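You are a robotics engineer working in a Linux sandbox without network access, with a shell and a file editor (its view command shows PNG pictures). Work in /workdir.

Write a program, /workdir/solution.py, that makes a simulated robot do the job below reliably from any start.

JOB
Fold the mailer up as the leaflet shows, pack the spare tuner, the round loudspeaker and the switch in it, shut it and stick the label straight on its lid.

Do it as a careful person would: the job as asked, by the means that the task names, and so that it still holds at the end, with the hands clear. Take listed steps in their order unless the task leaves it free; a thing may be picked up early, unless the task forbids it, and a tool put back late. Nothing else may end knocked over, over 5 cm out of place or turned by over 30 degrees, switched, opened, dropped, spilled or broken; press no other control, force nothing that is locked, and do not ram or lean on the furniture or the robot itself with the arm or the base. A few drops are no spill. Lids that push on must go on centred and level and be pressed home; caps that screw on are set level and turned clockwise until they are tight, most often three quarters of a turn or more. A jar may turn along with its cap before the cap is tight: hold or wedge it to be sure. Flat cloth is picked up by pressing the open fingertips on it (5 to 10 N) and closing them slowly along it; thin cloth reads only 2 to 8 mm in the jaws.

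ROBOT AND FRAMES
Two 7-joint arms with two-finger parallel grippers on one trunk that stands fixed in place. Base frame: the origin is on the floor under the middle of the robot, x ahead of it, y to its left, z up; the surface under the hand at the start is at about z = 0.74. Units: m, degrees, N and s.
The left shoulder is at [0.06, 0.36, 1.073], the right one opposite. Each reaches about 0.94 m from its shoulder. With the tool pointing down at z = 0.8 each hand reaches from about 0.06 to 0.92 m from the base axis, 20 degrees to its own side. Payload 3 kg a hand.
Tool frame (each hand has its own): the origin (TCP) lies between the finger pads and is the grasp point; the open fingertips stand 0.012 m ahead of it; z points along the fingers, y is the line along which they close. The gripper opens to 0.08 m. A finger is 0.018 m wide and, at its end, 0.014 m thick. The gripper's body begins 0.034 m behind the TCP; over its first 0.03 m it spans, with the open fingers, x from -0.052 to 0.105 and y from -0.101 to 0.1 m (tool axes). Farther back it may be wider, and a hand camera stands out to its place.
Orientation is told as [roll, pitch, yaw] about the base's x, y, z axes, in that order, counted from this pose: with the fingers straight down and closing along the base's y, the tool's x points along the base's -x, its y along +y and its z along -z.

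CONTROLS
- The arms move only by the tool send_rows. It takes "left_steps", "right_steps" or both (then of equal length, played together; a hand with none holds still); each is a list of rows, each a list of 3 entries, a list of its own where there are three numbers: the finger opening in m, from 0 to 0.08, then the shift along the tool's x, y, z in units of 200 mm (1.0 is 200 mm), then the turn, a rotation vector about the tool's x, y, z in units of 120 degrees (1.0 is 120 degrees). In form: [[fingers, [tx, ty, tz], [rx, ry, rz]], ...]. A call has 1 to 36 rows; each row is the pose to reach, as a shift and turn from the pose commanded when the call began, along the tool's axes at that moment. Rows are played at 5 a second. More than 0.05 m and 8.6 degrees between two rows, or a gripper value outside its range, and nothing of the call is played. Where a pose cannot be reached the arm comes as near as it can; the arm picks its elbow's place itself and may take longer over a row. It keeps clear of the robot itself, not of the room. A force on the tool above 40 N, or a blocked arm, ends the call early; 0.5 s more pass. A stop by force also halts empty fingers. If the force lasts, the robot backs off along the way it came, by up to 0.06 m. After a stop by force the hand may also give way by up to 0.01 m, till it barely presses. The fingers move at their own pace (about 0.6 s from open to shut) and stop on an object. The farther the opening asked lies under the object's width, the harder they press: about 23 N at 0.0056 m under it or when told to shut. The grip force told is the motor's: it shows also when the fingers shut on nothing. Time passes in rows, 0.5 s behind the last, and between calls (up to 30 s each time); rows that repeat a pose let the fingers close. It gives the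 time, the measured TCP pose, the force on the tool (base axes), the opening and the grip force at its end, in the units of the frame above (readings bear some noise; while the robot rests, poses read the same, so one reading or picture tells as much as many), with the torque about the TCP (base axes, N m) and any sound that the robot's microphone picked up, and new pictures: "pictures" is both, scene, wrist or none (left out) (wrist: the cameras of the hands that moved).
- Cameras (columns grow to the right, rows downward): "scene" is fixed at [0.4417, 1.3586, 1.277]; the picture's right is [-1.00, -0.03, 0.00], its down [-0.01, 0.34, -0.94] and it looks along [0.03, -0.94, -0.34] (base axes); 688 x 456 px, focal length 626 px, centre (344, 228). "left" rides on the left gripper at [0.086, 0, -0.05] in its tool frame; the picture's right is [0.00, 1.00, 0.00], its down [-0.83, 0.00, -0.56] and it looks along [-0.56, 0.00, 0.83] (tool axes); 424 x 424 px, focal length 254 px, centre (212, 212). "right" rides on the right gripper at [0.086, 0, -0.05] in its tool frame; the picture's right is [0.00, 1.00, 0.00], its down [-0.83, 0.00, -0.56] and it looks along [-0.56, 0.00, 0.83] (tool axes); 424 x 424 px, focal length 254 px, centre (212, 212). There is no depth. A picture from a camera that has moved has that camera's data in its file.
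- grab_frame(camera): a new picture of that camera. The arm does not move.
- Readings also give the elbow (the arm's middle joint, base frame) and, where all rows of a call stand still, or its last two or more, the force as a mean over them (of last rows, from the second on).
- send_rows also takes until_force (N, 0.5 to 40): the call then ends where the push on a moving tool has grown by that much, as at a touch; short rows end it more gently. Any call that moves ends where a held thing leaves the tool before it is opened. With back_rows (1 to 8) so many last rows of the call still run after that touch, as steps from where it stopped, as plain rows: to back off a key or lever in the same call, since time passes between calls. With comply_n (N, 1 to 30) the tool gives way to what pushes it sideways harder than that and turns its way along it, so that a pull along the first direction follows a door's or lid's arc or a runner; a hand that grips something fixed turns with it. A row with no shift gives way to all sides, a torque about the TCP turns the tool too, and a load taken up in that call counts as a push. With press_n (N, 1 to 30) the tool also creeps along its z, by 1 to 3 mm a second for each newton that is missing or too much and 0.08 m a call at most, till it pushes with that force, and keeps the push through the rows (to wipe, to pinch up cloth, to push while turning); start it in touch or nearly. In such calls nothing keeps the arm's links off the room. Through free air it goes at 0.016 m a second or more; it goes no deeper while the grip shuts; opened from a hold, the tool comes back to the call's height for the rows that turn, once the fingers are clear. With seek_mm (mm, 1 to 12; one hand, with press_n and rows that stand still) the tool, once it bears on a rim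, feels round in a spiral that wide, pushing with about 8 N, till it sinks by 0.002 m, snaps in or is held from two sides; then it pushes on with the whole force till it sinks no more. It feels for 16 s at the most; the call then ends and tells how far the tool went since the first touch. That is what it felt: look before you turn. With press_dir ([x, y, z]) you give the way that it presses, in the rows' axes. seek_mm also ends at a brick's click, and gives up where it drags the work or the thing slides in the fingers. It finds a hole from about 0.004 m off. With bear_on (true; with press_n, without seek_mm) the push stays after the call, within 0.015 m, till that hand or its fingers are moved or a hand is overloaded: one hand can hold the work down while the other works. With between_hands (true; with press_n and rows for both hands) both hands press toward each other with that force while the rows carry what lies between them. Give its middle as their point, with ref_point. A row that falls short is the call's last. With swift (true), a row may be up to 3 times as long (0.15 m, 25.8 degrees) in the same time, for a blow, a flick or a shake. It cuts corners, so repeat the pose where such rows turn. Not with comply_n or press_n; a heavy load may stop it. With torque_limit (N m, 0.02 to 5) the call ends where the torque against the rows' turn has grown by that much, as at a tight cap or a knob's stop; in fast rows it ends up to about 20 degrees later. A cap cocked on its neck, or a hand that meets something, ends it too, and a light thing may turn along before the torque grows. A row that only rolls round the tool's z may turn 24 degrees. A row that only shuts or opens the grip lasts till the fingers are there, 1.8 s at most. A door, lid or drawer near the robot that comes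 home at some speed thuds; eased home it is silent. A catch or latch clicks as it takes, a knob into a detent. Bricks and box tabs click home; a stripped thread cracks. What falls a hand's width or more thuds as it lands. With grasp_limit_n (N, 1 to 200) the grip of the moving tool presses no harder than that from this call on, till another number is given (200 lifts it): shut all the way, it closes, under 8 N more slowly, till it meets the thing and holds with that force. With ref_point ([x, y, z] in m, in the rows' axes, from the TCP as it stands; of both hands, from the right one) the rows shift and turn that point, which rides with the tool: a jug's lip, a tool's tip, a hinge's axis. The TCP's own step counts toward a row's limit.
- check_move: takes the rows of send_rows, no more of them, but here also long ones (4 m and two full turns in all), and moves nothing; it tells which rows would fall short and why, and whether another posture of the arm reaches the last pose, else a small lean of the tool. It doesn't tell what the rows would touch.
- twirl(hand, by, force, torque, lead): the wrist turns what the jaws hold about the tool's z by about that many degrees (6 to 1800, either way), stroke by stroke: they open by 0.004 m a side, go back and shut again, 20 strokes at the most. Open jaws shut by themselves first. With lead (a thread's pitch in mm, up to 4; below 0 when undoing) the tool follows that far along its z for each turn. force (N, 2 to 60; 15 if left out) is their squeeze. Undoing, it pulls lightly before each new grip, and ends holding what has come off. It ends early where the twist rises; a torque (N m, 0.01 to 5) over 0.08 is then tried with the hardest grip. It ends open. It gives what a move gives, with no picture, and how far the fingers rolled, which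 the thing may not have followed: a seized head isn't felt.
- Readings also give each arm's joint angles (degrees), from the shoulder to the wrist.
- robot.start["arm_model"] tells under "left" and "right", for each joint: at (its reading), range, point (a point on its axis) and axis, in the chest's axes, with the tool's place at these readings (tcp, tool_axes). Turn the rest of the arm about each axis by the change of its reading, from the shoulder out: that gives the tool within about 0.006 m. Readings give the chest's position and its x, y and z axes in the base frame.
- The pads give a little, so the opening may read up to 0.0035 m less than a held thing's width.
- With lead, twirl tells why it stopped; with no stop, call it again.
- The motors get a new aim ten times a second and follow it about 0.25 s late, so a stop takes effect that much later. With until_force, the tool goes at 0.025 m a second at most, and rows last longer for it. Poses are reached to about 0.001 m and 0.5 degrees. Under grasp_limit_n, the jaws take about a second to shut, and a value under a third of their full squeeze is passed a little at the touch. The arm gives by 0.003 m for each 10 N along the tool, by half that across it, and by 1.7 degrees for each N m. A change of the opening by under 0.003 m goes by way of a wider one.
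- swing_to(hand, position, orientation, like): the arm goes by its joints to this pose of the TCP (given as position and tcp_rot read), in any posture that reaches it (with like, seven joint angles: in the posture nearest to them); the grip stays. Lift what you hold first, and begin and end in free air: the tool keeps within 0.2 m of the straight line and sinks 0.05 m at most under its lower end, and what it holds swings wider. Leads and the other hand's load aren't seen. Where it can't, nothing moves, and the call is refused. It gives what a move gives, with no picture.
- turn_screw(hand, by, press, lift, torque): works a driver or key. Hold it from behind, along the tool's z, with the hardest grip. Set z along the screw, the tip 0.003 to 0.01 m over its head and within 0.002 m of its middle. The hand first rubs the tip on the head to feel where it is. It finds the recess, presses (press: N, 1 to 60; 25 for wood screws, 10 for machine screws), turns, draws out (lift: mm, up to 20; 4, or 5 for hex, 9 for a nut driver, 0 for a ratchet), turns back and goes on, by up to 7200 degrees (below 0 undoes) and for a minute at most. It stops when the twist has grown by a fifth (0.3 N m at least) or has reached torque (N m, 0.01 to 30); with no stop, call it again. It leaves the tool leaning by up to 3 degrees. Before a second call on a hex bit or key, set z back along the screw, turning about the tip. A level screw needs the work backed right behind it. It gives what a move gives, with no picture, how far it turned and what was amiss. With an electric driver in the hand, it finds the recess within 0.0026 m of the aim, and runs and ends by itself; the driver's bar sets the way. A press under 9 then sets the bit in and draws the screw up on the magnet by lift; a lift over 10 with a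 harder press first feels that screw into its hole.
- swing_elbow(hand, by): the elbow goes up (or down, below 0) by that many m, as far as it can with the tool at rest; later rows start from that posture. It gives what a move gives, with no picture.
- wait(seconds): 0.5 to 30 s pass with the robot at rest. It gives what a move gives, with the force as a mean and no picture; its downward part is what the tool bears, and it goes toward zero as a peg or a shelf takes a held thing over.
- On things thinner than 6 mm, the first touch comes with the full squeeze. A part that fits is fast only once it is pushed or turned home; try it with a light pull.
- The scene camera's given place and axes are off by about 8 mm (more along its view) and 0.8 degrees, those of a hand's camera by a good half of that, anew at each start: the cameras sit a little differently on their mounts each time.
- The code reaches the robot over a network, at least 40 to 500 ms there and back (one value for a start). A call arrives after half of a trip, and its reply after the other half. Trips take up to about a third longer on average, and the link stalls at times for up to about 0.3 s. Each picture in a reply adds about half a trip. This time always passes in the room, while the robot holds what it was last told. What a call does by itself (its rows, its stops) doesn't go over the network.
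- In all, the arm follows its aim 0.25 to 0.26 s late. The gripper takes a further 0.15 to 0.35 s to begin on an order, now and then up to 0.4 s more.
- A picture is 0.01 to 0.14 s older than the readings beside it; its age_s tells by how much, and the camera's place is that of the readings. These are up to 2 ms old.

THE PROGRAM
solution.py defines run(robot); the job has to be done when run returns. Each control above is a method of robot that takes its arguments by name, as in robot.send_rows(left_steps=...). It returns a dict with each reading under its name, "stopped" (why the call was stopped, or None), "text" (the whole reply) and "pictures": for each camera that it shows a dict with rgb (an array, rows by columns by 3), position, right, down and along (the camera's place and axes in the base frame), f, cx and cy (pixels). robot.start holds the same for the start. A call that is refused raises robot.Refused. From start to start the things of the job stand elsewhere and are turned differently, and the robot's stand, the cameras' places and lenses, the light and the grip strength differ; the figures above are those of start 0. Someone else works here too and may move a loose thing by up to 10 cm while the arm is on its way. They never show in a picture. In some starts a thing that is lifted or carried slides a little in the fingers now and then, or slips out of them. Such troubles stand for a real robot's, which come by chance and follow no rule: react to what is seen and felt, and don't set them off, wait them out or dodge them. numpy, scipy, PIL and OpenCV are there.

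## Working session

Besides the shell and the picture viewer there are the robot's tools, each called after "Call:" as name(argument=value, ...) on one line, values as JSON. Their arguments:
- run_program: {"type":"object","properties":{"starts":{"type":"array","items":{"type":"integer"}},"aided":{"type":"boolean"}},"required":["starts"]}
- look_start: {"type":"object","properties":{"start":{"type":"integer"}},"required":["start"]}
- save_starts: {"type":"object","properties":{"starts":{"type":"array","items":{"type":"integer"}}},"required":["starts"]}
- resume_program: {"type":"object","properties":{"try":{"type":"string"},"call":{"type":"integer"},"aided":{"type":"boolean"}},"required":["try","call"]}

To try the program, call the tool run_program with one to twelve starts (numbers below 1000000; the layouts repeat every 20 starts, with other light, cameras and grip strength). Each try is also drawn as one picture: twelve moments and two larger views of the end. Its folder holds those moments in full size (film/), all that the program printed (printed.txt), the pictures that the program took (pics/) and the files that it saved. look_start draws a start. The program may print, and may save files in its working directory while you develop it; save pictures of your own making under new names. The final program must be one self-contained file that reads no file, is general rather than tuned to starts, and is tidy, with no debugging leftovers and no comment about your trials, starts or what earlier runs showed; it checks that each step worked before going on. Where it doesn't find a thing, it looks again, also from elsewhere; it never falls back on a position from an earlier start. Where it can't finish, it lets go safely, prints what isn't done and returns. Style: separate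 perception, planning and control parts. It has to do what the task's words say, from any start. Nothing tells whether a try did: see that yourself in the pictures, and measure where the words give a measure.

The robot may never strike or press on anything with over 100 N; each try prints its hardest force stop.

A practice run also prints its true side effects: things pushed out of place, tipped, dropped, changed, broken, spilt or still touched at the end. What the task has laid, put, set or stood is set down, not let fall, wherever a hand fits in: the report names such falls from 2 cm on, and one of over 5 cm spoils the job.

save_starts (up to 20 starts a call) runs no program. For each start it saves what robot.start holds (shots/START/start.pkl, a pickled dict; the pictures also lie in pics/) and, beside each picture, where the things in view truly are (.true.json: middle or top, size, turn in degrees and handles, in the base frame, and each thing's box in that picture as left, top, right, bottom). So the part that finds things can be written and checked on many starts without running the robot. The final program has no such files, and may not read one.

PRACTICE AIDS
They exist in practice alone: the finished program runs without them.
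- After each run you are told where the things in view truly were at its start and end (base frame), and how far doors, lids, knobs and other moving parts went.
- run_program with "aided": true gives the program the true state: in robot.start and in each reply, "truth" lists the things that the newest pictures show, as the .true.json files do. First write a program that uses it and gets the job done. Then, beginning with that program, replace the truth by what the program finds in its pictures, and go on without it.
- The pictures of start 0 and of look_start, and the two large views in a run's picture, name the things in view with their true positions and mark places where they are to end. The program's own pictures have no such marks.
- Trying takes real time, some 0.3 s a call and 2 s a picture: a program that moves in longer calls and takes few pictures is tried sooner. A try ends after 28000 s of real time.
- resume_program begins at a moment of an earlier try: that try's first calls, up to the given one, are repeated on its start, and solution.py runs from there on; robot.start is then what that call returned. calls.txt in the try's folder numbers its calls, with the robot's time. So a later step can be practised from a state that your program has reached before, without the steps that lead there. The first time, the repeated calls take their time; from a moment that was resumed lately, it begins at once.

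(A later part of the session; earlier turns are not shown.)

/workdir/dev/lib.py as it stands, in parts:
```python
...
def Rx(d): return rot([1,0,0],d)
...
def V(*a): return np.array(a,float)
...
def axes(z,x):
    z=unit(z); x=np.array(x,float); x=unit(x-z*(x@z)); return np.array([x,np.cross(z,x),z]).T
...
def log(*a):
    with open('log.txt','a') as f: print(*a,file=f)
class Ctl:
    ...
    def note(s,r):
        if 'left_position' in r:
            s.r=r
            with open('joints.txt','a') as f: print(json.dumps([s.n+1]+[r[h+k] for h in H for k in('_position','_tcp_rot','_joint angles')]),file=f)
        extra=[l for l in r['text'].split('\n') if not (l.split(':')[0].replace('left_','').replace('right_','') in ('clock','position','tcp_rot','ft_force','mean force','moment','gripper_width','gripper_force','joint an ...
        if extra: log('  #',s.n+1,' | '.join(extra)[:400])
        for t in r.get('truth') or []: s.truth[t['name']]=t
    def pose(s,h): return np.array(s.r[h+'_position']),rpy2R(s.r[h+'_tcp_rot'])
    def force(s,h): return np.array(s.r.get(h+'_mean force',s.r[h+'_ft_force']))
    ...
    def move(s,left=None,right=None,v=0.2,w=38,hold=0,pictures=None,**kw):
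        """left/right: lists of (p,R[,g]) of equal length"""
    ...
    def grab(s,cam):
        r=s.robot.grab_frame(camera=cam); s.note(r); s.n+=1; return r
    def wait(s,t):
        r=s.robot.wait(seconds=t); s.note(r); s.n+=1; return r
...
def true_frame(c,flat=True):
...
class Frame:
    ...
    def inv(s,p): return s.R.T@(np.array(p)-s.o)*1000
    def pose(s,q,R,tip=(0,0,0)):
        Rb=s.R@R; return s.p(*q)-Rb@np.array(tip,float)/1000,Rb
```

Call:
run_program(starts=[16], aided=true)

```text
start 16: the program ran to its end; ended at 30 s after 15 calls; force stops 0; side effects: none; picture: runs/013_start16/film.png
truly, at the start (base frame, m): mailer middle [0.436, -0.097, 0.741], turned -15.0 degrees; spare tuner middle [0.423, 0.311, 0.753], turned -158.0 degrees; mailer inside top [0.437, -0.093, 0.743], turned -15.0 degrees; round loudspeaker middle [0.495, 0.346, 0.757], turned 112.0 degrees; switch middle [0.569, 0.377, 0.755], turned 112.0 degrees; label middle [0.436, -0.42, 0.815], turned -99.0 degrees; mailer right outer wall middle [0.553, -0.127, 0.741], turned to -0.0 degrees (shut 90.0, open 0.0); mailer right wall top middle [0.583, -0.135, 0.741], turned to 0.0 degrees (shut 90.0, open 0.0); mailer right front ear middle [0.525, -0.203, 0.741], turned to -0.0 degrees (shut 90.0, open 0.0); mailer right inner wall middle [0.612, -0.143, 0.741], turned to 0.0 degrees (shut 90.0, open 0.0); mailer right back ear middle [0.566, -0.048, 0.741], turned to 0.0 degrees (shut 90.0, open 0.0); mailer front wall middle [0.415, -0.175, 0.741], turned to 0.0 degrees (shut 90.0, open 0.0); mailer back wall middle [0.456, -0.018, 0.741], turned to -0.0 degrees (shut 90.0, open 0.0); order board middle [0.495, 0.346, 0.743], turned 112.0 degrees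; mailer right lid wing middle [0.575, 0.033, 0.741], turned to 0.0 degrees (shut 90.0, open 0.0); mailer tuck flap middle [0.496, 0.132, 0.741], turned to -0.0 degrees (shut 90.0, open 0.0)
truly, at the end (base frame, m): mailer middle [0.437, -0.096, 0.742], turned -15.0 degrees; spare tuner middle [0.423, 0.311, 0.753], turned -158.0 degrees; mailer inside top [0.438, -0.092, 0.743], turned -15.0 degrees; round loudspeaker middle [0.495, 0.346, 0.757], turned 112.0 degrees; switch middle [0.569, 0.377, 0.755], turned 112.0 degrees; label middle [0.436, -0.42, 0.815], turned -99.0 degrees; mailer lid middle [0.477, 0.06, 0.742], turned to -0.0 degrees (shut 90.0, open 0.0); mailer tuck flap middle [0.496, 0.133, 0.742], turned to -0.0 degrees (shut 90.0, open 0.0); mailer front wall middle [0.417, -0.171, 0.754], turned to 27.8 degrees (shut 90.0, open 0.0); mailer left lid wing middle [0.378, 0.086, 0.742], turned to 0.0 degrees (shut 90.0, open 0.0); mailer right lid wing middle [0.576, 0.035, 0.742], turned to -0.0 degrees (shut 90.0, open 0.0); mailer back wall middle [0.457, -0.017, 0.742], turned to 0.0 degrees (shut 90.0, open 0.0); mailer right front ear middle [0.527, -0.198, 0.754], turned to 0.0 degrees (shut 90.0, open 0.0); mailer left front ear middle [0.308, -0.141, 0.754], turned to 0.0 degrees (shut 90.0, open 0.0); mailer left back ear middle [0.347, 0.01, 0.742], turned to 0.0 degrees (shut 90.0, open 0.0); mailer right back ear middle [0.566, -0.047, 0.742], turned to 0.0 degrees (shut 90.0, open 0.0)
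truly, parts that move: mailer right outer wall turns from 90 (shut) to 0 (open) degrees: -0 at the start, -0 to -0 on the way, 0 at the end; mailer right wall top turns from 90 (shut) to 0 (open) degrees: 0 at the start, 0 to 0 on the way, -0 at the end; mailer right front ear turns from 90 (shut) to 0 (open) degrees: -0 at the start, -0 to -0 on the way, 0 at the end; mailer right inner wall turns from 90 (shut) to 0 (open) degrees: 0 at the start, 0 to 0 on the way, 0 at the end; mailer right back ear turns from 90 (shut) to 0 (open) degrees: 0 at the start, 0 to 0 on the way, 0 at the end; mailer front wall turns from 90 (shut) to 0 (open) degrees: 0 at the start, 0 to 54.9 on the way, 27.8 at the end; mailer back wall turns from 90 (shut) to 0 (open) degrees: -0 at the start, -0 to -0 on the way, 0 at the end; mailer right lid wing turns from 90 (shut) to 0 (open) degrees: 0 at the start, 0 to 0 on the way, -0 at the end
```

```bash
cd /workdir && cat $(ls -d runs/* | tail -1)/log.txt
```

```text
hold [-0.7 10.  16.7] F [-5.   2.6 16.2] fw 0.0 bw 0.0 [ 0. -0.  1.] -15.0 0
r [   0.5 -119.1   12.5] F [-0.2  0.4  1. ] fw 0.0 bw 0.0 [ 0. -0.  1.] -15.0 0
55 [   0.2 -117.3   12.3] F [ 0.8 -2.5  3. ] fw 0.0 bw 0.0 [ 0. -0.  1.] -15.0 0
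53.5 [  -0.1 -117.2   12.3] F [ 0.1 -4.   0.7] fw 0.0 bw 0.0 [ 0. -0.  1.] -15.0 0
52 [  -0.1 -117.1   12.4] F [ 0.9 -9.6  2.1] fw 0.0 bw 0.0 [ 0. -0.  1.] -15.0 0
60 [ -0.1 -91.5  59.2] F [-2.4 -8.3  4.8] fw 54.9 bw 0.0 [1. 1. 1.] -15.0 0
70 [  0.5 -79.9  60.5] F [-0.4 -0.2  0.6] fw 27.8 bw 0.0 [1. 1. 2.] -15.0 0
100 [  1.2 -52.5  64.6] F [-0.1  0.2  0.1] fw 27.8 bw 0.0 [1. 1. 2.] -15.0 0
120 [ -0.2 -37.2  57.4] F [-0.  -0.2 -0.2] fw 27.8 bw 0.0 [1. 1. 2.] -15.0 0
140 [  1.2 -23.8  45.1] F [ 0.   0.  -0.2] fw 27.8 bw 0.0 [1. 1. 2.] -15.0 0
 rel [  0.5 -73.   77.6] F [-0.4 -0.1 -0.2] fw 27.8 bw 0.0 [1. 1. 2.] -15.0 0
```

```bash
cd /workdir && cat > dev/x4.py <<'E'
def run(robot):
    c=Ctl(robot); M=true_frame(c)
    def ang(n='front wall'): return c.truth.get('mailer '+n,{}).get('now')
    def rep(t,h='right'):
        log(t,M.inv(c.pose(h)[0]).round(1),'F',(M.R.T@c.force(h)).round(1),'fw',ang(),'bw',ang('back wall'),'lid',ang('lid'),'tk',ang('tuck flap'),M.inv(c.truth['mailer']['centre']).round(0),c.truth['mailer']['yaw'])
    RH=Rx(-15)@axes((0,0,-1),(0,1,0)); RP=axes((0,0,-1),(0,-1,0)); TIP=(-8.6,0,11.6)
    hold=lambda z,y=15:(*M.pose((0,y,z),RH,(8,0,12)),0.08)
    def at(a,r):
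        a=np.radians(a); return (*M.pose((0,-53.5-r*np.cos(a)-0.9*np.sin(a),1.5+r*np.sin(a)-0.9*np.cos(a)),RP,TIP),0.05)
    def side(a,off=0):
        t=np.radians(a)
        if a<=90: q=(0,-53.5-54.5*np.cos(t)-1.5*np.sin(t)+off,1.5+54.5*np.sin(t)-1.5*np.cos(t)-9)
        else: q=(0,-53.5-45.5*np.cos(t)-(1.5-off)*np.sin(t),1.5+45.5*np.sin(t)-(1.5-off)*np.cos(t))
        return (*M.pose(q,RP,TIP),0.05)
    up=lambda q,z:(q[0]+V(0,0,z/1000),q[1],q[2])
    c.move(left=hold(120),right=up(at(0,57),120)); c.move(left=hold(12),right=up(at(0,57),8))
    c.move(left=hold(-5),right=up(at(0,57),0.2),v=0.02,hold=2)
    c.move(right=up(at(0,51.5),0.1),v=0.005,hold=2); rep('press')
    c.move(right=[at(a,51.5) for a in range(8,41,8)],hold=0); rep('40')
    c.move(right=[at(32,54),at(24,58),at(15,62)]); rep('rel')
    c.move(left=[hold(20),hold(20,130),hold(8,130)]); c.move(left=hold(-5,130),v=0.02)
    a0=ang()
    c.move(right=[side(a0,-4),side(a0,2)],v=0.02,hold=1); rep('seat')
    a=a0
    for th in (45,70,90,110,130,145,160):
        c.move(right=[side(x,2) for x in list(np.arange(a,th,8))+[th]],v=0.08,hold=3); rep(th)
        if th==70: c.grab('right')
        b=th*0.62-10
        c.move(right=[side(x,-1) for x in list(np.arange(th,b,-8))+[b]],v=0.08,hold=1); rep('  rel'); a=b
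    c.move(right=side(92,-12)); c.wait(10); rep('10s')
    c.move(right=up(side(92,-12),100),left=hold(150,130),pictures='both')
E
cat dev/lib.py dev/x4.py > solution.py
```

```text
(no output)
```

Call:
run_program(starts=[16], aided=true)

```text
start 16: the program ran to its end; ended at 73 s after 27 calls; force stops 1, the hardest at 40 N; side effects: none; picture: runs/014_start16/film.png
truly, at the start (base frame, m): mailer middle [0.436, -0.097, 0.741], turned -15.0 degrees; spare tuner middle [0.423, 0.311, 0.753], turned -158.0 degrees; mailer inside top [0.437, -0.093, 0.743], turned -15.0 degrees; round loudspeaker middle [0.495, 0.346, 0.757], turned 112.0 degrees; switch middle [0.569, 0.377, 0.755], turned 112.0 degrees; label middle [0.436, -0.42, 0.815], turned -99.0 degrees; mailer right outer wall middle [0.553, -0.127, 0.741], turned to -0.0 degrees (shut 90.0, open 0.0); mailer right wall top middle [0.583, -0.135, 0.741], turned to 0.0 degrees (shut 90.0, open 0.0); mailer right front ear middle [0.525, -0.203, 0.741], turned to -0.0 degrees (shut 90.0, open 0.0); mailer right inner wall middle [0.612, -0.143, 0.741], turned to 0.0 degrees (shut 90.0, open 0.0); mailer right back ear middle [0.566, -0.048, 0.741], turned to 0.0 degrees (shut 90.0, open 0.0); mailer front wall middle [0.415, -0.175, 0.741], turned to 0.0 degrees (shut 90.0, open 0.0); mailer back wall middle [0.456, -0.018, 0.741], turned to -0.0 degrees (shut 90.0, open 0.0); order board middle [0.495, 0.346, 0.743], turned 112.0 degrees; mailer right lid wing middle [0.575, 0.033, 0.741], turned to 0.0 degrees (shut 90.0, open 0.0); mailer tuck flap middle [0.496, 0.132, 0.741], turned to -0.0 degrees (shut 90.0, open 0.0)
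truly, at the end (base frame, m): mailer middle [0.439, -0.085, 0.742], turned -15.0 degrees; spare tuner middle [0.423, 0.311, 0.753], turned -158.0 degrees; mailer inside top [0.441, -0.081, 0.743], turned -15.0 degrees; round loudspeaker middle [0.495, 0.346, 0.757], turned 112.0 degrees; switch middle [0.569, 0.377, 0.755], turned 112.0 degrees; label middle [0.436, -0.42, 0.815], turned -99.0 degrees; mailer front wall middle [0.418, -0.163, 0.742], turned to 1.0 degrees (shut 90.0, open 0.0); mailer back wall middle [0.461, -0.007, 0.742], turned to -0.0 degrees (shut 90.0, open 0.0); mailer lid middle [0.482, 0.07, 0.741], turned to 0.0 degrees (shut 90.0, open 0.0); mailer right front ear middle [0.528, -0.192, 0.742], turned to 0.0 degrees (shut 90.0, open 0.0); mailer left front ear middle [0.309, -0.132, 0.742], turned to 0.0 degrees (shut 90.0, open 0.0); mailer left lid wing middle [0.384, 0.097, 0.742], turned to 1.2 degrees (shut 90.0, open 0.0); mailer right lid wing middle [0.58, 0.044, 0.742], turned to 1.3 degrees (shut 90.0, open 0.0); mailer left back ear middle [0.351, 0.022, 0.742], turned to 0.7 degrees (shut 90.0, open 0.0); mailer tuck flap middle [0.502, 0.143, 0.742], turned to 0.1 degrees (shut 90.0, open 0.0); mailer right back ear middle [0.57, -0.038, 0.742], turned to 0.2 degrees (shut 90.0, open 0.0)
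truly, parts that move: mailer right outer wall turns from 90 (shut) to 0 (open) degrees: -0 at the start, -0 to -0 on the way, 0 at the end; mailer right wall top turns from 90 (shut) to 0 (open) degrees: 0 at the start, 0 to 0 on the way, 0 at the end; mailer right front ear turns from 90 (shut) to 0 (open) degrees: -0 at the start, -0 to -0 on the way, 0 at the end; mailer right inner wall turns from 90 (shut) to 0 (open) degrees: 0 at the start, 0 to 0 on the way, 0 at the end; mailer right back ear turns from 90 (shut) to 0 (open) degrees: 0 at the start, 0 to 0.2 on the way, 0.2 at the end; mailer front wall turns from 90 (shut) to 0 (open) degrees: 0 at the start, 0 to 1 on the way, 1 at the end; mailer back wall turns from 90 (shut) to 0 (open) degrees: -0 at the start, -0.1 to -0 on the way, -0 at the end; mailer right lid wing turns from 90 (shut) to 0 (open) degrees: 0 at the start, 0 to 1.3 on the way, 1.3 at the end
```

```bash
cd /workdir && cat $(ls -d runs/* | tail -1)/log.txt
```

```text
press [  -0.2 -116.6   12.3] F [  3.8 -10.3   1.2] fw 0.0 bw 0.0 lid -0.0 tk -0.0 [0. 1. 1.] -15.0
40 [   0.1 -101.5   46.5] F [-0.1 -0.2 -0.4] fw 0.0 bw 0.0 lid -0.0 tk -0.0 [0. 1. 1.] -15.0
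rel [   0.  -122.9   29.3] F [ 0.7 -0.  -0.5] fw 0.0 bw 0.0 lid -0.0 tk -0.0 [0. 1. 1.] -15.0
seat [   0.6 -120.3   12.3] F [ -2.  -22.2  30.7] fw 0.0 bw -0.0 lid 0.1 tk 0.0 [1. 1. 2.] -15.0
  # 10 stopped in row 9 (left hand): the force on the tool passed its limit at 40 N (the readings are from after the stop); the commanded pose is now the measured one
  STOP call 10 stopped in row 9 (left hand): the force on the tool passed its limit at 40 N (the readings are from after the stop); the commanded pose is now the measured one
45 [  -1.  -106.    39.5] F [  1.  -22.1   3.2] fw 1.0 bw -0.1 lid 0.0 tk 0.1 [ 0. 12.  2.] -15.0
  rel [   0.6 -116.4   18.2] F [ 0.7 -0.3  0.7] fw 1.0 bw -0.1 lid 0.0 tk 0.1 [ 0. 12.  2.] -15.0
70 [ -0.5 -81.2  54.8] F [-0.1  0.  -0.1] fw 1.0 bw -0.1 lid 0.0 tk 0.1 [ 0. 12.  2.] -15.0
  rel [  -0.1 -111.1   32.8] F [-0.2 -0.7 -0.5] fw 1.0 bw -0.1 lid 0.0 tk 0.1 [ 0. 12.  2.] -15.0
90 [  0.6 -62.8  58.1] F [-0.1  0.   0.1] fw 1.0 bw -0.1 lid 0.0 tk 0.1 [ 0. 12.  2.] -15.0
  rel [   0.6 -103.6   41.4] F [-0.1  0.1  0.1] fw 1.0 bw -0.1 lid 0.0 tk 0.1 [ 0. 12.  2.] -15.0
110 [  0.7 -47.4  55.1] F [ 0.2 -0.2 -0.1] fw 1.0 bw -0.1 lid 0.0 tk 0.1 [ 0. 12.  2.] -15.0
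  rel [ -0.  -93.8  49.3] F [ 0.1  0.8 -0.6] fw 1.0 bw -0.1 lid 0.0 tk 0.1 [ 0. 12.  2.] -15.0
130 [  0.3 -33.9  48.1] F [ 0.1  0.2 -0.1] fw 1.0 bw -0.1 lid 0.0 tk 0.1 [ 0. 12.  2.] -15.0
  rel [ -0.8 -82.4  54.9] F [-0.2  0.4 -0.3] fw 1.0 bw -0.1 lid 0.0 tk 0.1 [ 0. 12.  2.] -15.0
145 [  0.1 -25.5  39.4] F [-0.1 -0.2 -0. ] fw 1.0 bw -0.1 lid 0.0 tk 0.1 [ 0. 12.  2.] -15.0
  rel [ -0.2 -74.9  57.4] F [-0.8 -0.3 -0.3] fw 1.0 bw -0.0 lid 0.0 tk 0.1 [ 0. 12.  2.] -15.0
160 [ -0.2 -19.2  28.4] F [0.  0.2 0.2] fw 1.0 bw -0.0 lid 0.0 tk 0.1 [ 0. 12.  2.] -15.0
  rel [  0.4 -64.9  59.7] F [ 0.3 -0.   0.4] fw 1.0 bw -0.0 lid 0.0 tk 0.1 [ 0. 12.  2.] -15.0
10s [ -0.3 -73.   60.7] F [ 0.   0.1 -0. ] fw 1.0 bw -0.0 lid 0.0 tk 0.1 [ 0. 12.  2.] -15.0
```

```bash
cd /workdir && cat > dev/x5.py <<'E'
def run(robot):
    c=Ctl(robot); M=true_frame(c)
    def ang(n='front wall'): return c.truth.get('mailer '+n,{}).get('now')
    RH=Rx(-15)@axes((0,0,-1),(0,1,0))
    hold=lambda z,y=15:(*M.pose((0,y,z),RH,(8,0,12)),0.08)
    up=lambda q,z:(q[0]+V(0,0,z/1000),q[1],q[2])
    def mk(pitch):
        RP=Rx(pitch)@axes((0,0,-1),(0,-1,0))
        low=min((RP@V(x,0,12))[2] for x in(-8.6,8.6))-(RP@V(-8.6,0,12))[2]
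        def at(a,r):
            a=np.radians(a); return (*M.pose((0,-53.5-r*np.cos(a)-0.9*np.sin(a),1.5+r*np.sin(a)-1.3*np.cos(a)-low),RP,(-8.6,0,12)),0.05)
        return at
    at=mk(0)
    c.move(left=hold(120),right=up(at(0,57),120)); c.move(left=hold(12),right=up(at(0,57),8))
    c.move(left=hold(-6),v=0.02)
    for pitch,N in ((0,10),(0,5),(0,16),(-3,10),(-6,10),(2,10),(4,10)):
        at=mk(pitch)
        c.move(right=up(at(0,58),6)); c.move(right=up(at(0,58),0.2),v=0.02)
        c.move(right=up(at(0,50),0.15),v=0.005,until_force=2.5)
        r0=-53.5-(M.inv(c.pose('right')[0]+c.pose('right')[1]@V(-8.6,0,12)/1000))[1]
        r=r0-N*0.3
        c.move(right=up(at(0,r),0.1),v=0.005,hold=2)
        out=f"pitch {pitch} N {N} r0 {r0:.1f} F {(M.R.T@c.force('right')).round(1)} |"
        for a in (3,6,9,12,12):
            c.move(right=at(a,r),hold=0)
            q=M.inv(c.pose('right')[0]+c.pose('right')[1]@V(-8.6,0,12)/1000); f=M.R.T@c.force('right')
            out+=f" a{a}: fw {ang()} gap {1.5+54.5*np.sin(np.radians(ang()))+1.5-q[2]:.1f} F {f[1]:.0f},{f[2]:.1f};"
            if ang()<a-4: break
        log(out)
        c.move(right=[at(6,r+2),at(3,60)],v=0.05)
        if ang()>0.4:
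            c.move(right=[up(at(0,60),20),up(at(0,45),20),up(at(0,45),8)]); c.move(right=up(at(0,45),2),v=0.02); c.move(right=[up(at(0,45),12),up(at(0,60),12)]); log('  flat',ang())
E
cat dev/lib.py dev/x5.py > solution.py
```

```text
(no output)
```

Call:
run_program(starts=[16], aided=true)

```text
start 16: the program ran to its end; ended at 72 s after 55 calls; force stops 1, the hardest at 40 N; side effects: pc mailer is still touched; picture: runs/015_start16/film.png
truly, at the start (base frame, m): mailer middle [0.436, -0.097, 0.741], turned -15.0 degrees; spare tuner middle [0.423, 0.311, 0.753], turned -158.0 degrees; mailer inside top [0.437, -0.093, 0.743], turned -15.0 degrees; round loudspeaker middle [0.495, 0.346, 0.757], turned 112.0 degrees; switch middle [0.569, 0.377, 0.755], turned 112.0 degrees; label middle [0.436, -0.42, 0.815], turned -99.0 degrees; mailer right outer wall middle [0.553, -0.127, 0.741], turned to -0.0 degrees (shut 90.0, open 0.0); mailer right wall top middle [0.583, -0.135, 0.741], turned to 0.0 degrees (shut 90.0, open 0.0); mailer right front ear middle [0.525, -0.203, 0.741], turned to -0.0 degrees (shut 90.0, open 0.0); mailer right inner wall middle [0.612, -0.143, 0.741], turned to 0.0 degrees (shut 90.0, open 0.0); mailer right back ear middle [0.566, -0.048, 0.741], turned to 0.0 degrees (shut 90.0, open 0.0); mailer front wall middle [0.415, -0.175, 0.741], turned to 0.0 degrees (shut 90.0, open 0.0); mailer back wall middle [0.456, -0.018, 0.741], turned to -0.0 degrees (shut 90.0, open 0.0); order board middle [0.495, 0.346, 0.743], turned 112.0 degrees; mailer right lid wing middle [0.575, 0.033, 0.741], turned to 0.0 degrees (shut 90.0, open 0.0); mailer tuck flap middle [0.496, 0.132, 0.741], turned to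 -0.0 degrees (shut 90.0, open 0.0)
truly, at the end (base frame, m): mailer middle [0.439, -0.089, 0.741], turned -15.0 degrees; spare tuner middle [0.423, 0.311, 0.753], turned -158.0 degrees; mailer inside top [0.44, -0.085, 0.743], turned -15.0 degrees; round loudspeaker middle [0.495, 0.346, 0.757], turned 112.0 degrees; switch middle [0.569, 0.377, 0.755], turned 112.0 degrees; mailer front wall middle [0.419, -0.167, 0.742], turned to 0.0 degrees (shut 90.0, open 0.0); mailer back wall middle [0.459, -0.01, 0.742], turned to -0.0 degrees (shut 90.0, open 0.0); mailer left outer wall middle [0.322, -0.058, 0.742], turned to 0.0 degrees (shut 90.0, open 0.0); mailer right outer wall middle [0.556, -0.119, 0.742], turned to 0.0 degrees (shut 90.0, open 0.0); mailer left front ear middle [0.309, -0.137, 0.742], turned to 0.0 degrees (shut 90.0, open 0.0); mailer right front ear middle [0.528, -0.194, 0.742], turned to 0.0 degrees (shut 90.0, open 0.0); mailer left back ear middle [0.349, 0.017, 0.742], turned to 0.0 degrees (shut 90.0, open 0.0); mailer right back ear middle [0.569, -0.04, 0.742], turned to 0.0 degrees (shut 90.0, open 0.0); mailer left wall top middle [0.292, -0.05, 0.742], turned to -0.0 degrees (shut 90.0, open 0.0); mailer right wall top middle [0.586, -0.127, 0.742], turned to -0.0 degrees (shut 90.0, open 0.0); mailer lid middle [0.479, 0.067, 0.741], turned to -0.0 degrees (shut 90.0, open 0.0)
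truly, parts that move: mailer right outer wall turns from 90 (shut) to 0 (open) degrees: -0 at the start, -0 to -0 on the way, 0 at the end; mailer right wall top turns from 90 (shut) to 0 (open) degrees: 0 at the start, 0 to 0 on the way, -0 at the end; mailer right front ear turns from 90 (shut) to 0 (open) degrees: -0 at the start, -0 to -0 on the way, 0 at the end; mailer right inner wall turns from 90 (shut) to 0 (open) degrees: 0 at the start, 0 to 0 on the way, 0 at the end; mailer right back ear turns from 90 (shut) to 0 (open) degrees: 0 at the start, 0 to 0 on the way, 0 at the end; mailer front wall turns from 90 (shut) to 0 (open) degrees: 0 at the start, 0 to 1.2 on the way, 0 at the end; mailer back wall turns from 90 (shut) to 0 (open) degrees: -0 at the start, -0 to 0.2 on the way, -0 at the end; mailer right lid wing turns from 90 (shut) to 0 (open) degrees: 0 at the start, 0 to 0 on the way, 0 at the end
```

```bash
cd /workdir && grep -v '#' $(ls -d runs/* | tail -1)/log.txt
```

```text
pitch 0 N 10 r0 55.1 F [ 0.3 -3.1  2.6] | a3: fw 1.1 gap 1.8 F -1,-0.4; a6: fw 1.2 gap -0.9 F 1,-0.3;
  flat -0.0
pitch 0 N 5 r0 56.6 F [-0.1 -0.   0.5] | a3: fw 0.0 gap -0.2 F -0,-0.5; a6: fw 0.0 gap -3.3 F -1,-0.1;
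pitch 0 N 16 r0 55.9 F [-0.  -2.3  3.4] | a3: fw 0.1 gap 0.1 F -0,0.1; a6: fw 0.1 gap -2.0 F -0,-0.2;
  STOP call 31 stopped in row 4 (right hand): the force on the tool passed its limit at 40 N (the readings are from after the stop); the commanded pose is now the measured one
pitch -3 N 10 r0 51.0 F [ 0.8 -0.3  2.3] | a3: fw 0.0 gap 0.2 F -0,0.4; a6: fw 0.0 gap -2.0 F -0,-0.2;
pitch -6 N 10 r0 50.0 F [-0.1 -0.6 -0.3] | a3: fw 0.0 gap 0.9 F -0,-0.2; a6: fw 0.0 gap -2.1 F -1,0.0;
pitch 2 N 10 r0 55.0 F [ 0.3 -0.2 -0.3] | a3: fw 0.0 gap -0.6 F -0,0.7; a6: fw 0.0 gap -2.7 F 0,0.0;
pitch 4 N 10 r0 51.1 F [ 0.  -0.   0.2] | a3: fw 0.0 gap -1.6 F 1,1.1; a6: fw 0.0 gap -3.5 F 0,0.1;
```

```bash
cd /workdir && python - <<'E'
s=open('dev/x5.py').read()
s=s.replace("c.move(left=hold(-6),v=0.02)","c.move(left=hold(3.5),v=0.02); c.move(left=c.cmd['left'],hold=12,press_n=25,bear_on=True); log('holder',c.force('left'))")
s=s.replace("""        c.move(right=up(at(0,58),6)); c.move(right=up(at(0,58),0.2),v=0.02)
        c.move(right=up(at(0,50),0.15),v=0.005,until_force=2.5)
""","""        c.move(right=up(at(0,56.5),6)); c.move(right=up(at(0,56.5),0.6),v=0.01,hold=1); z0=M.inv(c.pose('right')[0])[2]-M.inv(c.cmd['right'][0])[2]
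        c.move(right=up(at(0,52.5-sh),0.4),v=0.004,hold=1); f1=(M.R.T@c.force('right')).round(1)
""")
s=s.replace("r=r0-N*0.3","r=r0-N*0.3; sh=54.5-r0").replace("    for pitch,N in","    sh=0\n    for pitch,N in")
s=s.replace("c.move(right=up(at(0,r),0.1),v=0.005,hold=2)","c.move(right=up(at(0,r),0.3),v=0.004,hold=2)")
s=s.replace("r0 {r0:.1f} F","z0 {z0:.1f} f1 {f1} hold {c.force('left')[2]} r0 {r0:.1f} F")
s=s.replace("(0,10),(0,5),(0,16),(-3,10),(-6,10),(2,10),(4,10)","(0,10),(-3,10),(-6,10),(2,10),(4,10),(0,16)")
open('dev/x5.py','w').write(s)
E
cat dev/lib.py dev/x5.py > solution.py
```

```text
(no output)
```

Call:
run_program(starts=[16], aided=true)

```text
start 16: the program ran to its end; ended at 72 s after 52 calls; force stops 1, the hardest at 40 N; side effects: pc mailer is still touched; picture: runs/016_start16/film.png
truly, at the start (base frame, m): mailer middle [0.436, -0.097, 0.741], turned -15.0 degrees; spare tuner middle [0.423, 0.311, 0.753], turned -158.0 degrees; mailer inside top [0.437, -0.093, 0.743], turned -15.0 degrees; round loudspeaker middle [0.495, 0.346, 0.757], turned 112.0 degrees; switch middle [0.569, 0.377, 0.755], turned 112.0 degrees; label middle [0.436, -0.42, 0.815], turned -99.0 degrees; mailer right outer wall middle [0.553, -0.127, 0.741], turned to -0.0 degrees (shut 90.0, open 0.0); mailer right wall top middle [0.583, -0.135, 0.741], turned to 0.0 degrees (shut 90.0, open 0.0); mailer right front ear middle [0.525, -0.203, 0.741], turned to -0.0 degrees (shut 90.0, open 0.0); mailer right inner wall middle [0.612, -0.143, 0.741], turned to 0.0 degrees (shut 90.0, open 0.0); mailer right back ear middle [0.566, -0.048, 0.741], turned to 0.0 degrees (shut 90.0, open 0.0); mailer front wall middle [0.415,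 -0.175, 0.741], turned to 0.0 degrees (shut 90.0, open 0.0); mailer back wall middle [0.456, -0.018, 0.741], turned to -0.0 degrees (shut 90.0, open 0.0); order board middle [0.495, 0.346, 0.743], turned 112.0 degrees; mailer right lid wing middle [0.575, 0.033, 0.741], turned to 0.0 degrees (shut 90.0, open 0.0); mailer tuck flap middle [0.496, 0.132, 0.741], turned to -0.0 degrees (shut 90.0, open 0.0)
truly, at the end (base frame, m): mailer middle [0.438, -0.097, 0.741], turned -14.0 degrees; spare tuner middle [0.423, 0.311, 0.753], turned -158.0 degrees; mailer inside top [0.439, -0.093, 0.743], turned -14.0 degrees; round loudspeaker middle [0.495, 0.346, 0.757], turned 112.0 degrees; switch middle [0.569, 0.377, 0.755], turned 112.0 degrees; mailer front wall middle [0.418, -0.175, 0.742], turned to 0.0 degrees (shut 90.0, open 0.0); mailer back wall middle [0.458, -0.018, 0.742], turned to 0.0 degrees (shut 90.0, open 0.0); mailer left front ear middle [0.309, -0.146, 0.742], turned to 0.0 degrees (shut 90.0, open 0.0); mailer left outer wall middle [0.321, -0.067, 0.742], turned to 0.0 degrees (shut 90.0, open 0.0); mailer right outer wall middle [0.555, -0.127, 0.742], turned to 0.0 degrees (shut 90.0, open 0.0); mailer right front ear middle [0.528, -0.202, 0.742], turned to 0.0 degrees (shut 90.0, open 0.0); mailer left back ear middle [0.348, 0.008, 0.742], turned to 0.0 degrees (shut 90.0, open 0.0); mailer right back ear middle [0.568, -0.048, 0.742], turned to 0.0 degrees (shut 90.0, open 0.0); mailer left wall top middle [0.291, -0.059, 0.742], turned to -0.0 degrees (shut 90.0, open 0.0); mailer right wall top middle [0.585, -0.135, 0.742], turned to -0.0 degrees (shut 90.0, open 0.0); mailer lid middle [0.478, 0.059, 0.742], turned to 0.0 degrees (shut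 90.0, open 0.0)
truly, parts that move: mailer right outer wall turns from 90 (shut) to 0 (open) degrees: -0 at the start, -0 to -0 on the way, 0 at the end; mailer right wall top turns from 90 (shut) to 0 (open) degrees: 0 at the start, 0 to 0 on the way, -0 at the end; mailer right front ear turns from 90 (shut) to 0 (open) degrees: -0 at the start, -0 to -0 on the way, 0 at the end; mailer right inner wall turns from 90 (shut) to 0 (open) degrees: 0 at the start, 0 to 0 on the way, 0 at the end; mailer right back ear turns from 90 (shut) to 0 (open) degrees: 0 at the start, 0 to 0 on the way, 0 at the end; mailer front wall turns from 90 (shut) to 0 (open) degrees: 0 at the start, -0.1 to 8.6 on the way, 0 at the end; mailer back wall turns from 90 (shut) to 0 (open) degrees: -0 at the start, -0 to -0 on the way, 0 at the end; mailer right lid wing turns from 90 (shut) to 0 (open) degrees: 0 at the start, 0 to 0 on the way, 0 at the end
```

```bash
cd /workdir && cat $(ls -d runs/* | tail -1)/log.txt
```

```text
  # 4 left_still pressing with: 25
holder [-3.12  8.36 21.52]
  # 5 left_still pressing with: 25
  # 6 left_still pressing with: 25
  # 7 left_still pressing with: 25
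  # 8 left_still pressing with: 25
  # 9 left_still pressing with: 25
  # 10 left_still pressing with: 25
pitch 0 N 10 z0 2.4 f1 [-0.2 -4.2  8. ] hold 23.82 r0 53.5 F [ 0.  -3.9  5.9] | a3: fw 0.0 gap -0.2 F -1,2.7; a6: fw 0.0 gap -2.6 F 0,0.3;
  # 11 left_still pressing with: 25
  # 12 left_still pressing with: 25
  # 13 left_still pressing with: 25
  # 14 left_still pressing with: 25
  # 15 left_still pressing with: 25
  # 16 left_still pressing with: 25
  # 17 left_still pressing with: 25
pitch -3 N 10 z0 2.3 f1 [ 0.6 -7.1  9. ] hold 23.51 r0 52.5 F [-1.1 -6.7 10.9] | a3: fw 0.0 gap -0.2 F -1,2.7; a6: fw 0.0 gap -2.5 F 0,-0.3;
  # 18 left_still pressing with: 25
  # 19 left_still pressing with: 25
  # 20 left_still pressing with: 25
  # 21 left_still pressing with: 25
  # 22 left_still pressing with: 25
  # 23 left_still pressing with: 25
  # 24 left_still pressing with: 25
  # 25 left_still pressing with: 25
  # 26 left_still pressing with: 25
  # 27 left_still pressing with: 25
pitch -6 N 10 z0 1.2 f1 [  2.1 -18.4   7.2] hold 23.85 r0 56.4 F [  0.8 -10.7   5.3] | a3: fw 1.2 gap 1.4 F -9,-0.1; a6: fw 3.3 gap 1.7 F -9,-0.4; a9: fw 5.3 gap 1.3 F -8,-1.0; a12: fw 8.6 gap 1.2 F -11,-1.4; a12: fw 8.6 gap 1.2 F -11,-0.9;
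  # 28 left_still pressing with: 25
  # 29 left_still pressing with: 25
  # 30 left_still pressing with: 25
  # 31 left_still pressing with: 25
  flat 0.1
  # 32 left_still pressing with: 25
  # 33 left_still pressing with: 25
  # 34 left_still pressing with: 25
  # 35 left_still pressing with: 25
  # 36 left_still pressing with: 25
  # 37 left_still pressing with: 25
pitch 2 N 10 z0 1.9 f1 [-1.2 -7.   8.6] hold 23.72 r0 55.1 F [ 0.6 -4.1  5.8] | a3: fw 0.0 gap -1.0 F -1,0.4; a6: fw 0.0 gap -3.1 F 0,0.1;
  # 38 left_still pressing with: 25
  # 39 left_still pressing with: 25
  # 40 left_still pressing with: 25
  # 41 left_still pressing with: 25
  # 42 left_still pressing with: 25
  # 43 left_still pressing with: 25
  # 44 left_still pressing with: 25
pitch 4 N 10 z0 1.4 f1 [ 1.  -4.5  5.9] hold 23.31 r0 54.9 F [ 0.5 -4.8  6.7] | a3: fw 0.0 gap -0.6 F 0,0.7; a6: fw 0.0 gap -3.7 F 0,-0.7;
  # 45 left_still pressing with: 25
  # 46 left_still pressing with: 25
  # 47 stopped in row 4 (right hand): the force on the tool passed its limit at 40 N (the readings are from after the stop); the commanded pose is now the measured one
  STOP call 47 stopped in row 4 (right hand): the force on the tool passed its limit at 40 N (the readings are from after the stop); the commanded pose is now the measured one
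pitch 0 N 16 z0 0.0 f1 [-1.1 -3.2  9.1] hold 1.1 r0 54.2 F [-0.7 -5.2  9. ] | a3: fw -0.1 gap -0.2 F -1,3.1; a6: fw 0.0 gap -1.8 F -0,-0.1;
```

```bash
cd /workdir && sed -i "s/'taken','stops so far')/'taken','stops so far','still pressing with')/" dev/lib.py && cat > dev/x5.py <<'E'
def run(robot):
    c=Ctl(robot); M=true_frame(c)
    def ang(n='front wall'): return c.truth.get('mailer '+n,{}).get('now')
    RH=Rx(-8)@axes((0,0,-1),(0,1,0))
    hold=lambda z,y=22:(*M.pose((0,y,z),RH,(8,0,12)),0.08)
    up=lambda q,z:(q[0]+V(0,0,z/1000),q[1],q[2])
    def mk(pitch):
        RP=Rx(pitch)@axes((0,0,-1),(0,-1,0))
        low=min((RP@V(x,0,12))[2] for x in(-8.6,8.6))-(RP@V(-8.6,0,12))[2]
        def at(a,r):
            a=np.radians(a); return (*M.pose((0,-53.5-r*np.cos(a)-0.9*np.sin(a),1.5+r*np.sin(a)-1.5*np.cos(a)-low),RP,(-8.6,0,12)),0.05)
        return at
    tip=lambda: M.inv(c.pose('right')[0]+c.pose('right')[1]@V(-8.6,0,12)/1000)
    F=lambda: (M.R.T@c.force('right')).round(1)
    at=mk(0)
    c.move(left=hold(120),right=up(at(0,62),120)); c.move(left=hold(12),right=up(at(0,62),8))
    c.move(left=hold(3.5),v=0.02); c.move(left=c.cmd['left'],hold=12,press_n=28,bear_on=True,press_dir=(c.cmd['left'][1].T@V(0,0,-1)).tolist()); log('holder',c.force('left'))
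    for pitch,N in ((0,10),(-4,10),(-8,10),(-12,10),(3,10),(0,16),(-8,5)):
        at=mk(pitch)
        c.move(right=up(at(0,61),6)); c.move(right=up(at(0,61),0.8),v=0.01); z0=tip()[2]
        c.move(right=up(at(0,48),0.8),v=0.005,until_force=3)
        r0=-53.5-tip()[1]; z1=tip()[2]; f1=F()
        c.move(right=up(at(0,r0+0.7),0.8),v=0.005);c.move(right=up(at(0,r0+0.7),0.15),v=0.005)
        r=r0-N*0.3
        c.move(right=up(at(0,r),0.15),v=0.004,hold=2)
        out=f"pitch {pitch} N {N} z {z0:.1f} {z1:.1f} f1 {f1} hold {c.force('left')[2]} r0 {r0:.1f} z {tip()[2]:.1f} F {F()} |"
        for a in (1.5,4,8,12,12):
            c.move(right=at(a,r),hold=0)
            q=tip(); f=F()
            out+=f" {ang()}° gap {1.5+54.5*np.sin(np.radians(ang()))+1.5-q[2]:.1f} F {f[1]:.0f},{f[2]:.1f};"
            if ang()<a-3.5: break
        log(out)
        c.move(right=[at(6,r+2),at(4,61)],v=0.05)
        if ang()>0.4:
            c.move(right=[up(at(0,60),20),up(at(0,45),20),up(at(0,45),8)]); c.move(right=up(at(0,45),2),v=0.02); c.move(right=[up(at(0,45),12),up(at(0,60),12)])
E
cat dev/lib.py dev/x5.py > solution.py
```

```text
(no output)
```

Call:
run_program(starts=[16], aided=true)

```text
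start 16: the program ran to its end; ended at 106 s after 84 calls; force stops 0; side effects: pc mailer is still touched; picture: runs/017_start16/film.png
truly, at the start (base frame, m): mailer middle [0.436, -0.097, 0.741], turned -15.0 degrees; spare tuner middle [0.423, 0.311, 0.753], turned -158.0 degrees; mailer inside top [0.437, -0.093, 0.743], turned -15.0 degrees; round loudspeaker middle [0.495, 0.346, 0.757], turned 112.0 degrees; switch middle [0.569, 0.377, 0.755], turned 112.0 degrees; label middle [0.436, -0.42, 0.815], turned -99.0 degrees; mailer right outer wall middle [0.553, -0.127, 0.741], turned to -0.0 degrees (shut 90.0, open 0.0); mailer right wall top middle [0.583, -0.135, 0.741], turned to 0.0 degrees (shut 90.0, open 0.0); mailer right front ear middle [0.525, -0.203, 0.741], turned to -0.0 degrees (shut 90.0, open 0.0); mailer right inner wall middle [0.612, -0.143, 0.741], turned to 0.0 degrees (shut 90.0, open 0.0); mailer right back ear middle [0.566, -0.048, 0.741], turned to 0.0 degrees (shut 90.0, open 0.0); mailer front wall middle [0.415, -0.175, 0.741], turned to 0.0 degrees (shut 90.0, open 0.0); mailer back wall middle [0.456, -0.018, 0.741], turned to -0.0 degrees (shut 90.0, open 0.0); order board middle [0.495, 0.346, 0.743], turned 112.0 degrees; mailer right lid wing middle [0.575, 0.033, 0.741], turned to 0.0 degrees (shut 90.0, open 0.0); mailer tuck flap middle [0.496, 0.132, 0.741], turned to -0.0 degrees (shut 90.0, open 0.0)
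truly, at the end (base frame, m): mailer middle [0.437, -0.098, 0.741], turned -15.0 degrees; spare tuner middle [0.423, 0.311, 0.753], turned -158.0 degrees; mailer inside top [0.438, -0.094, 0.743], turned -15.0 degrees; round loudspeaker middle [0.495, 0.346, 0.757], turned 112.0 degrees; switch middle [0.569, 0.377, 0.755], turned 112.0 degrees; mailer front wall middle [0.417, -0.176, 0.741], turned to 0.0 degrees (shut 90.0, open 0.0); mailer back wall middle [0.458, -0.019, 0.741], turned to 0.0 degrees (shut 90.0, open 0.0); mailer left front ear middle [0.308, -0.146, 0.742], turned to 0.0 degrees (shut 90.0, open 0.0); mailer right front ear middle [0.527, -0.204, 0.742], turned to 0.0 degrees (shut 90.0, open 0.0); mailer left outer wall middle [0.32, -0.067, 0.742], turned to 0.0 degrees (shut 90.0, open 0.0); mailer right outer wall middle [0.554, -0.128, 0.742], turned to 0.0 degrees (shut 90.0, open 0.0); mailer left back ear middle [0.348, 0.008, 0.742], turned to 0.0 degrees (shut 90.0, open 0.0); mailer right back ear middle [0.567, -0.05, 0.742], turned to 0.0 degrees (shut 90.0, open 0.0); mailer lid middle [0.478, 0.057, 0.742], turned to -0.0 degrees (shut 90.0, open 0.0); mailer left wall top middle [0.291, -0.059, 0.742], turned to -0.0 degrees (shut 90.0, open 0.0); mailer right wall top middle [0.584, -0.136, 0.742], turned to -0.0 degrees (shut 90.0, open 0.0)
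truly, parts that move: mailer right outer wall turns from 90 (shut) to 0 (open) degrees: -0 at the start, -0 to -0 on the way, 0 at the end; mailer right wall top turns from 90 (shut) to 0 (open) degrees: 0 at the start, 0 to 0 on the way, -0 at the end; mailer right front ear turns from 90 (shut) to 0 (open) degrees: -0 at the start, -0 to -0 on the way, 0 at the end; mailer right inner wall turns from 90 (shut) to 0 (open) degrees: 0 at the start, 0 to 0 on the way, 0 at the end; mailer right back ear turns from 90 (shut) to 0 (open) degrees: 0 at the start, 0 to 0 on the way, 0 at the end; mailer front wall turns from 90 (shut) to 0 (open) degrees: 0 at the start, 0 to 9.2 on the way, 0 at the end; mailer back wall turns from 90 (shut) to 0 (open) degrees: -0 at the start, -0 to -0 on the way, 0 at the end; mailer right lid wing turns from 90 (shut) to 0 (open) degrees: 0 at the start, 0 to 0 on the way, 0 at the end
```

```bash
cd /workdir && cat $(ls -d runs/* | tail -1)/log.txt | cut -c1-330
```

```text
holder [-6.81  7.17 25.41]
  # 7 stopped in row 8 (right hand): the force on the tool changed by as much as was asked; the commanded pose now lies on the row's line, as far along as the tool got
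pitch 0 N 10 z 0.6 1.2 f1 [-0.1 -0.4  0.1] hold 29.32 r0 55.3 z 0.4 F [-2.9 -8.3  1.9] | 0.0° gap 2.6 F -9,1.3; 2.3° gap 2.6 F -10,0.8; 5.5° gap 2.6 F -9,-2.6; 9.2° gap 2.4 F -12,-2.3; 9.2° gap 2.4 F -12,-1.6;
  # 22 stopped in row 8 (right hand): the force on the tool changed by as much as was asked; the commanded pose now lies on the row's line, as far along as the tool got
pitch -4 N 10 z 1.1 1.5 f1 [-0.6 -1.4 -0.2] hold 28.24 r0 55.6 z 0.3 F [-4.  -9.1  8. ] | 0.0° gap 2.6 F -9,1.9; 0.7° gap 2.6 F -7,-0.2; 3.9° gap 2.6 F -5,-2.4;
  # 35 stopped in row 3 (right hand): the force on the tool changed by as much as was asked; the commanded pose now lies on the row's line, as far along as the tool got
pitch -8 N 10 z 0.0 0.1 f1 [ 0.8 -0.2  0.1] hold 27.98 r0 60.7 z 0.4 F [-0.2 -0.9  2.8] | 0.0° gap 1.8 F -0,-0.2; 0.0° gap -0.0 F -1,0.7;
  # 44 stopped in row 8 (right hand): the force on the tool changed by as much as was asked; the commanded pose now lies on the row's line, as far along as the tool got
pitch -12 N 10 z 1.1 0.5 f1 [-0.4  0.5 -0.3] hold 27.7 r0 56.0 z 0.7 F [ 0.6 -9.7  5.3] | -0.0° gap 2.3 F -10,2.3; 1.4° gap 2.2 F -9,0.1; 6.0° gap 2.3 F -5,-0.9; 9.0° gap 2.1 F -8,-0.7; 9.0° gap 2.1 F -7,-1.5;
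  # 56 stopped in row 2 (right hand): the force on the tool changed by as much as was asked; the commanded pose now lies on the row's line, as far along as the tool got
pitch 3 N 10 z 1.8 1.5 f1 [-0.2 -0.1 -0.3] hold 28.0 r0 61.0 z 1.5 F [0.1 0.4 0.1] | 0.4° gap 0.4 F 1,0.5; 0.4° gap -2.0 F 1,0.4;
  # 65 stopped in row 8 (right hand): the force on the tool changed by as much as was asked; the commanded pose now lies on the row's line, as far along as the tool got
pitch 0 N 16 z 0.9 2.1 f1 [ 0.6 -1.3  1.2] hold 27.64 r0 55.7 z 0.3 F [ -1.5 -13.3   5.7] | 0.2° gap 2.9 F -13,3.1; 1.4° gap 3.0 F -12,0.6; 3.7° gap 2.9 F -14,-0.5;
  # 78 stopped in row 3 (right hand): the force on the tool changed by as much as was asked; the commanded pose now lies on the row's line, as far along as the tool got
pitch -8 N 5 z 0.1 0.2 f1 [0.4 0.5 0.3] hold 27.36 r0 59.7 z 0.3 F [-0.8 -0.3  1.7] | 0.0° gap 1.2 F 0,0.4; 0.0° gap -1.2 F -0,0.2;
```

```bash
cd /workdir && python - <<'E'
s=open('dev/x4.py').read()
a=s.index("    c.move(left=hold(120),right=up(at(0,57),120))"); b=s.index("    a0=ang()")
s=s[:a]+"""    def press(h,n=25): c.move(**{h:c.cmd[h]},hold=10,press_n=n,bear_on=True,press_dir=(c.cmd[h][1].T@V(0,0,-1)).tolist())
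    c.move(left=hold(120),right=up(at(0,58.5),120)); c.move(left=hold(12),right=up(at(0,58.5),8))
    c.move(left=hold(3.5),right=up(at(0,58.5),-0.4),v=0.015); press('left')
    c.move(right=up(at(0,50),-0.2),v=0.005,hold=1); rep('press')
    c.move(right=[at(a,50) for a in range(3,46,3)],hold=0); rep('45')
    c.move(right=[at(36,53),at(26,57),at(15,62)],v=0.04); rep('rel')
    if ang()<10: return
    c.move(left=[hold(20),hold(20,130),hold(8,130)]); c.move(left=hold(3.5,130),v=0.02); press('left')
"""+s[b:]
s=s.replace("RH=Rx(-15)","RH=Rx(-8)").replace("y=15:","y=22:")
open('dev/x4.py','w').write(s)
E
cat dev/lib.py dev/x4.py > solution.py
```

```text
(no output)
```

Call:
run_program(starts=[16], aided=true)

```text
start 16: the program ran to its end; ended at 79 s after 29 calls; force stops 1, the hardest at 44 N; side effects: none; picture: runs/018_start16/film.png
truly, at the start (base frame, m): mailer middle [0.436, -0.097, 0.741], turned -15.0 degrees; spare tuner middle [0.423, 0.311, 0.753], turned -158.0 degrees; mailer inside top [0.437, -0.093, 0.743], turned -15.0 degrees; round loudspeaker middle [0.495, 0.346, 0.757], turned 112.0 degrees; switch middle [0.569, 0.377, 0.755], turned 112.0 degrees; label middle [0.436, -0.42, 0.815], turned -99.0 degrees; mailer right outer wall middle [0.553, -0.127, 0.741], turned to -0.0 degrees (shut 90.0, open 0.0); mailer right wall top middle [0.583, -0.135, 0.741], turned to 0.0 degrees (shut 90.0, open 0.0); mailer right front ear middle [0.525, -0.203, 0.741], turned to -0.0 degrees (shut 90.0, open 0.0); mailer right inner wall middle [0.612, -0.143, 0.741], turned to 0.0 degrees (shut 90.0, open 0.0); mailer right back ear middle [0.566, -0.048, 0.741], turned to 0.0 degrees (shut 90.0, open 0.0);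 mailer front wall middle [0.415, -0.175, 0.741], turned to 0.0 degrees (shut 90.0, open 0.0); mailer back wall middle [0.456, -0.018, 0.741], turned to -0.0 degrees (shut 90.0, open 0.0); order board middle [0.495, 0.346, 0.743], turned 112.0 degrees; mailer right lid wing middle [0.575, 0.033, 0.741], turned to 0.0 degrees (shut 90.0, open 0.0); mailer tuck flap middle [0.496, 0.132, 0.741], turned to -0.0 degrees (shut 90.0, open 0.0)
truly, at the end (base frame, m): mailer middle [0.441, -0.089, 0.742], turned -15.0 degrees; spare tuner middle [0.423, 0.311, 0.753], turned -158.0 degrees; mailer inside top [0.442, -0.086, 0.743], turned -15.0 degrees; round loudspeaker middle [0.495, 0.346, 0.757], turned 112.0 degrees; switch middle [0.569, 0.377, 0.755], turned 112.0 degrees; label middle [0.436, -0.42, 0.815], turned -99.0 degrees; mailer front wall middle [0.426, -0.146, 0.768], turned to 79.3 degrees (shut 90.0, open 0.0); mailer back wall middle [0.462, -0.011, 0.742], turned to -0.0 degrees (shut 90.0, open 0.0); mailer lid middle [0.482, 0.066, 0.742], turned to 0.0 degrees (shut 90.0, open 0.0); mailer left front ear middle [0.317, -0.118, 0.767], turned to -1.1 degrees (shut 90.0, open 0.0); mailer right front ear middle [0.536, -0.175, 0.767], turned to -1.1 degrees (shut 90.0, open 0.0); mailer left lid wing middle [0.383, 0.092, 0.742], turned to 0.3 degrees (shut 90.0, open 0.0); mailer right lid wing middle [0.581, 0.041, 0.742], turned to 0.3 degrees (shut 90.0, open 0.0); mailer left back ear middle [0.352, 0.016, 0.742], turned to 0.4 degrees (shut 90.0, open 0.0); mailer tuck flap middle [0.501, 0.139, 0.742], turned to 0.2 degrees (shut 90.0, open 0.0); mailer right back ear middle [0.571, -0.041, 0.742], turned to 0.1 degrees (shut 90.0, open 0.0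)
truly, parts that move: mailer right outer wall turns from 90 (shut) to 0 (open) degrees: -0 at the start, -0 to -0 on the way, 0 at the end; mailer right wall top turns from 90 (shut) to 0 (open) degrees: 0 at the start, 0 to 0 on the way, 0 at the end; mailer right front ear turns from 90 (shut) to 0 (open) degrees: -0 at the start, -9.9 to -0 on the way, -1.1 at the end; mailer right inner wall turns from 90 (shut) to 0 (open) degrees: 0 at the start, 0 to 0 on the way, 0 at the end; mailer right back ear turns from 90 (shut) to 0 (open) degrees: 0 at the start, 0 to 0.1 on the way, 0.1 at the end; mailer front wall turns from 90 (shut) to 0 (open) degrees: 0 at the start, 0 to 142.1 on the way, 79.3 at the end; mailer back wall turns from 90 (shut) to 0 (open) degrees: -0 at the start, -0.1 to 2.8 on the way, -0 at the end; mailer right lid wing turns from 90 (shut) to 0 (open) degrees: 0 at the start, 0 to 0.3 on the way, 0.3 at the end
```

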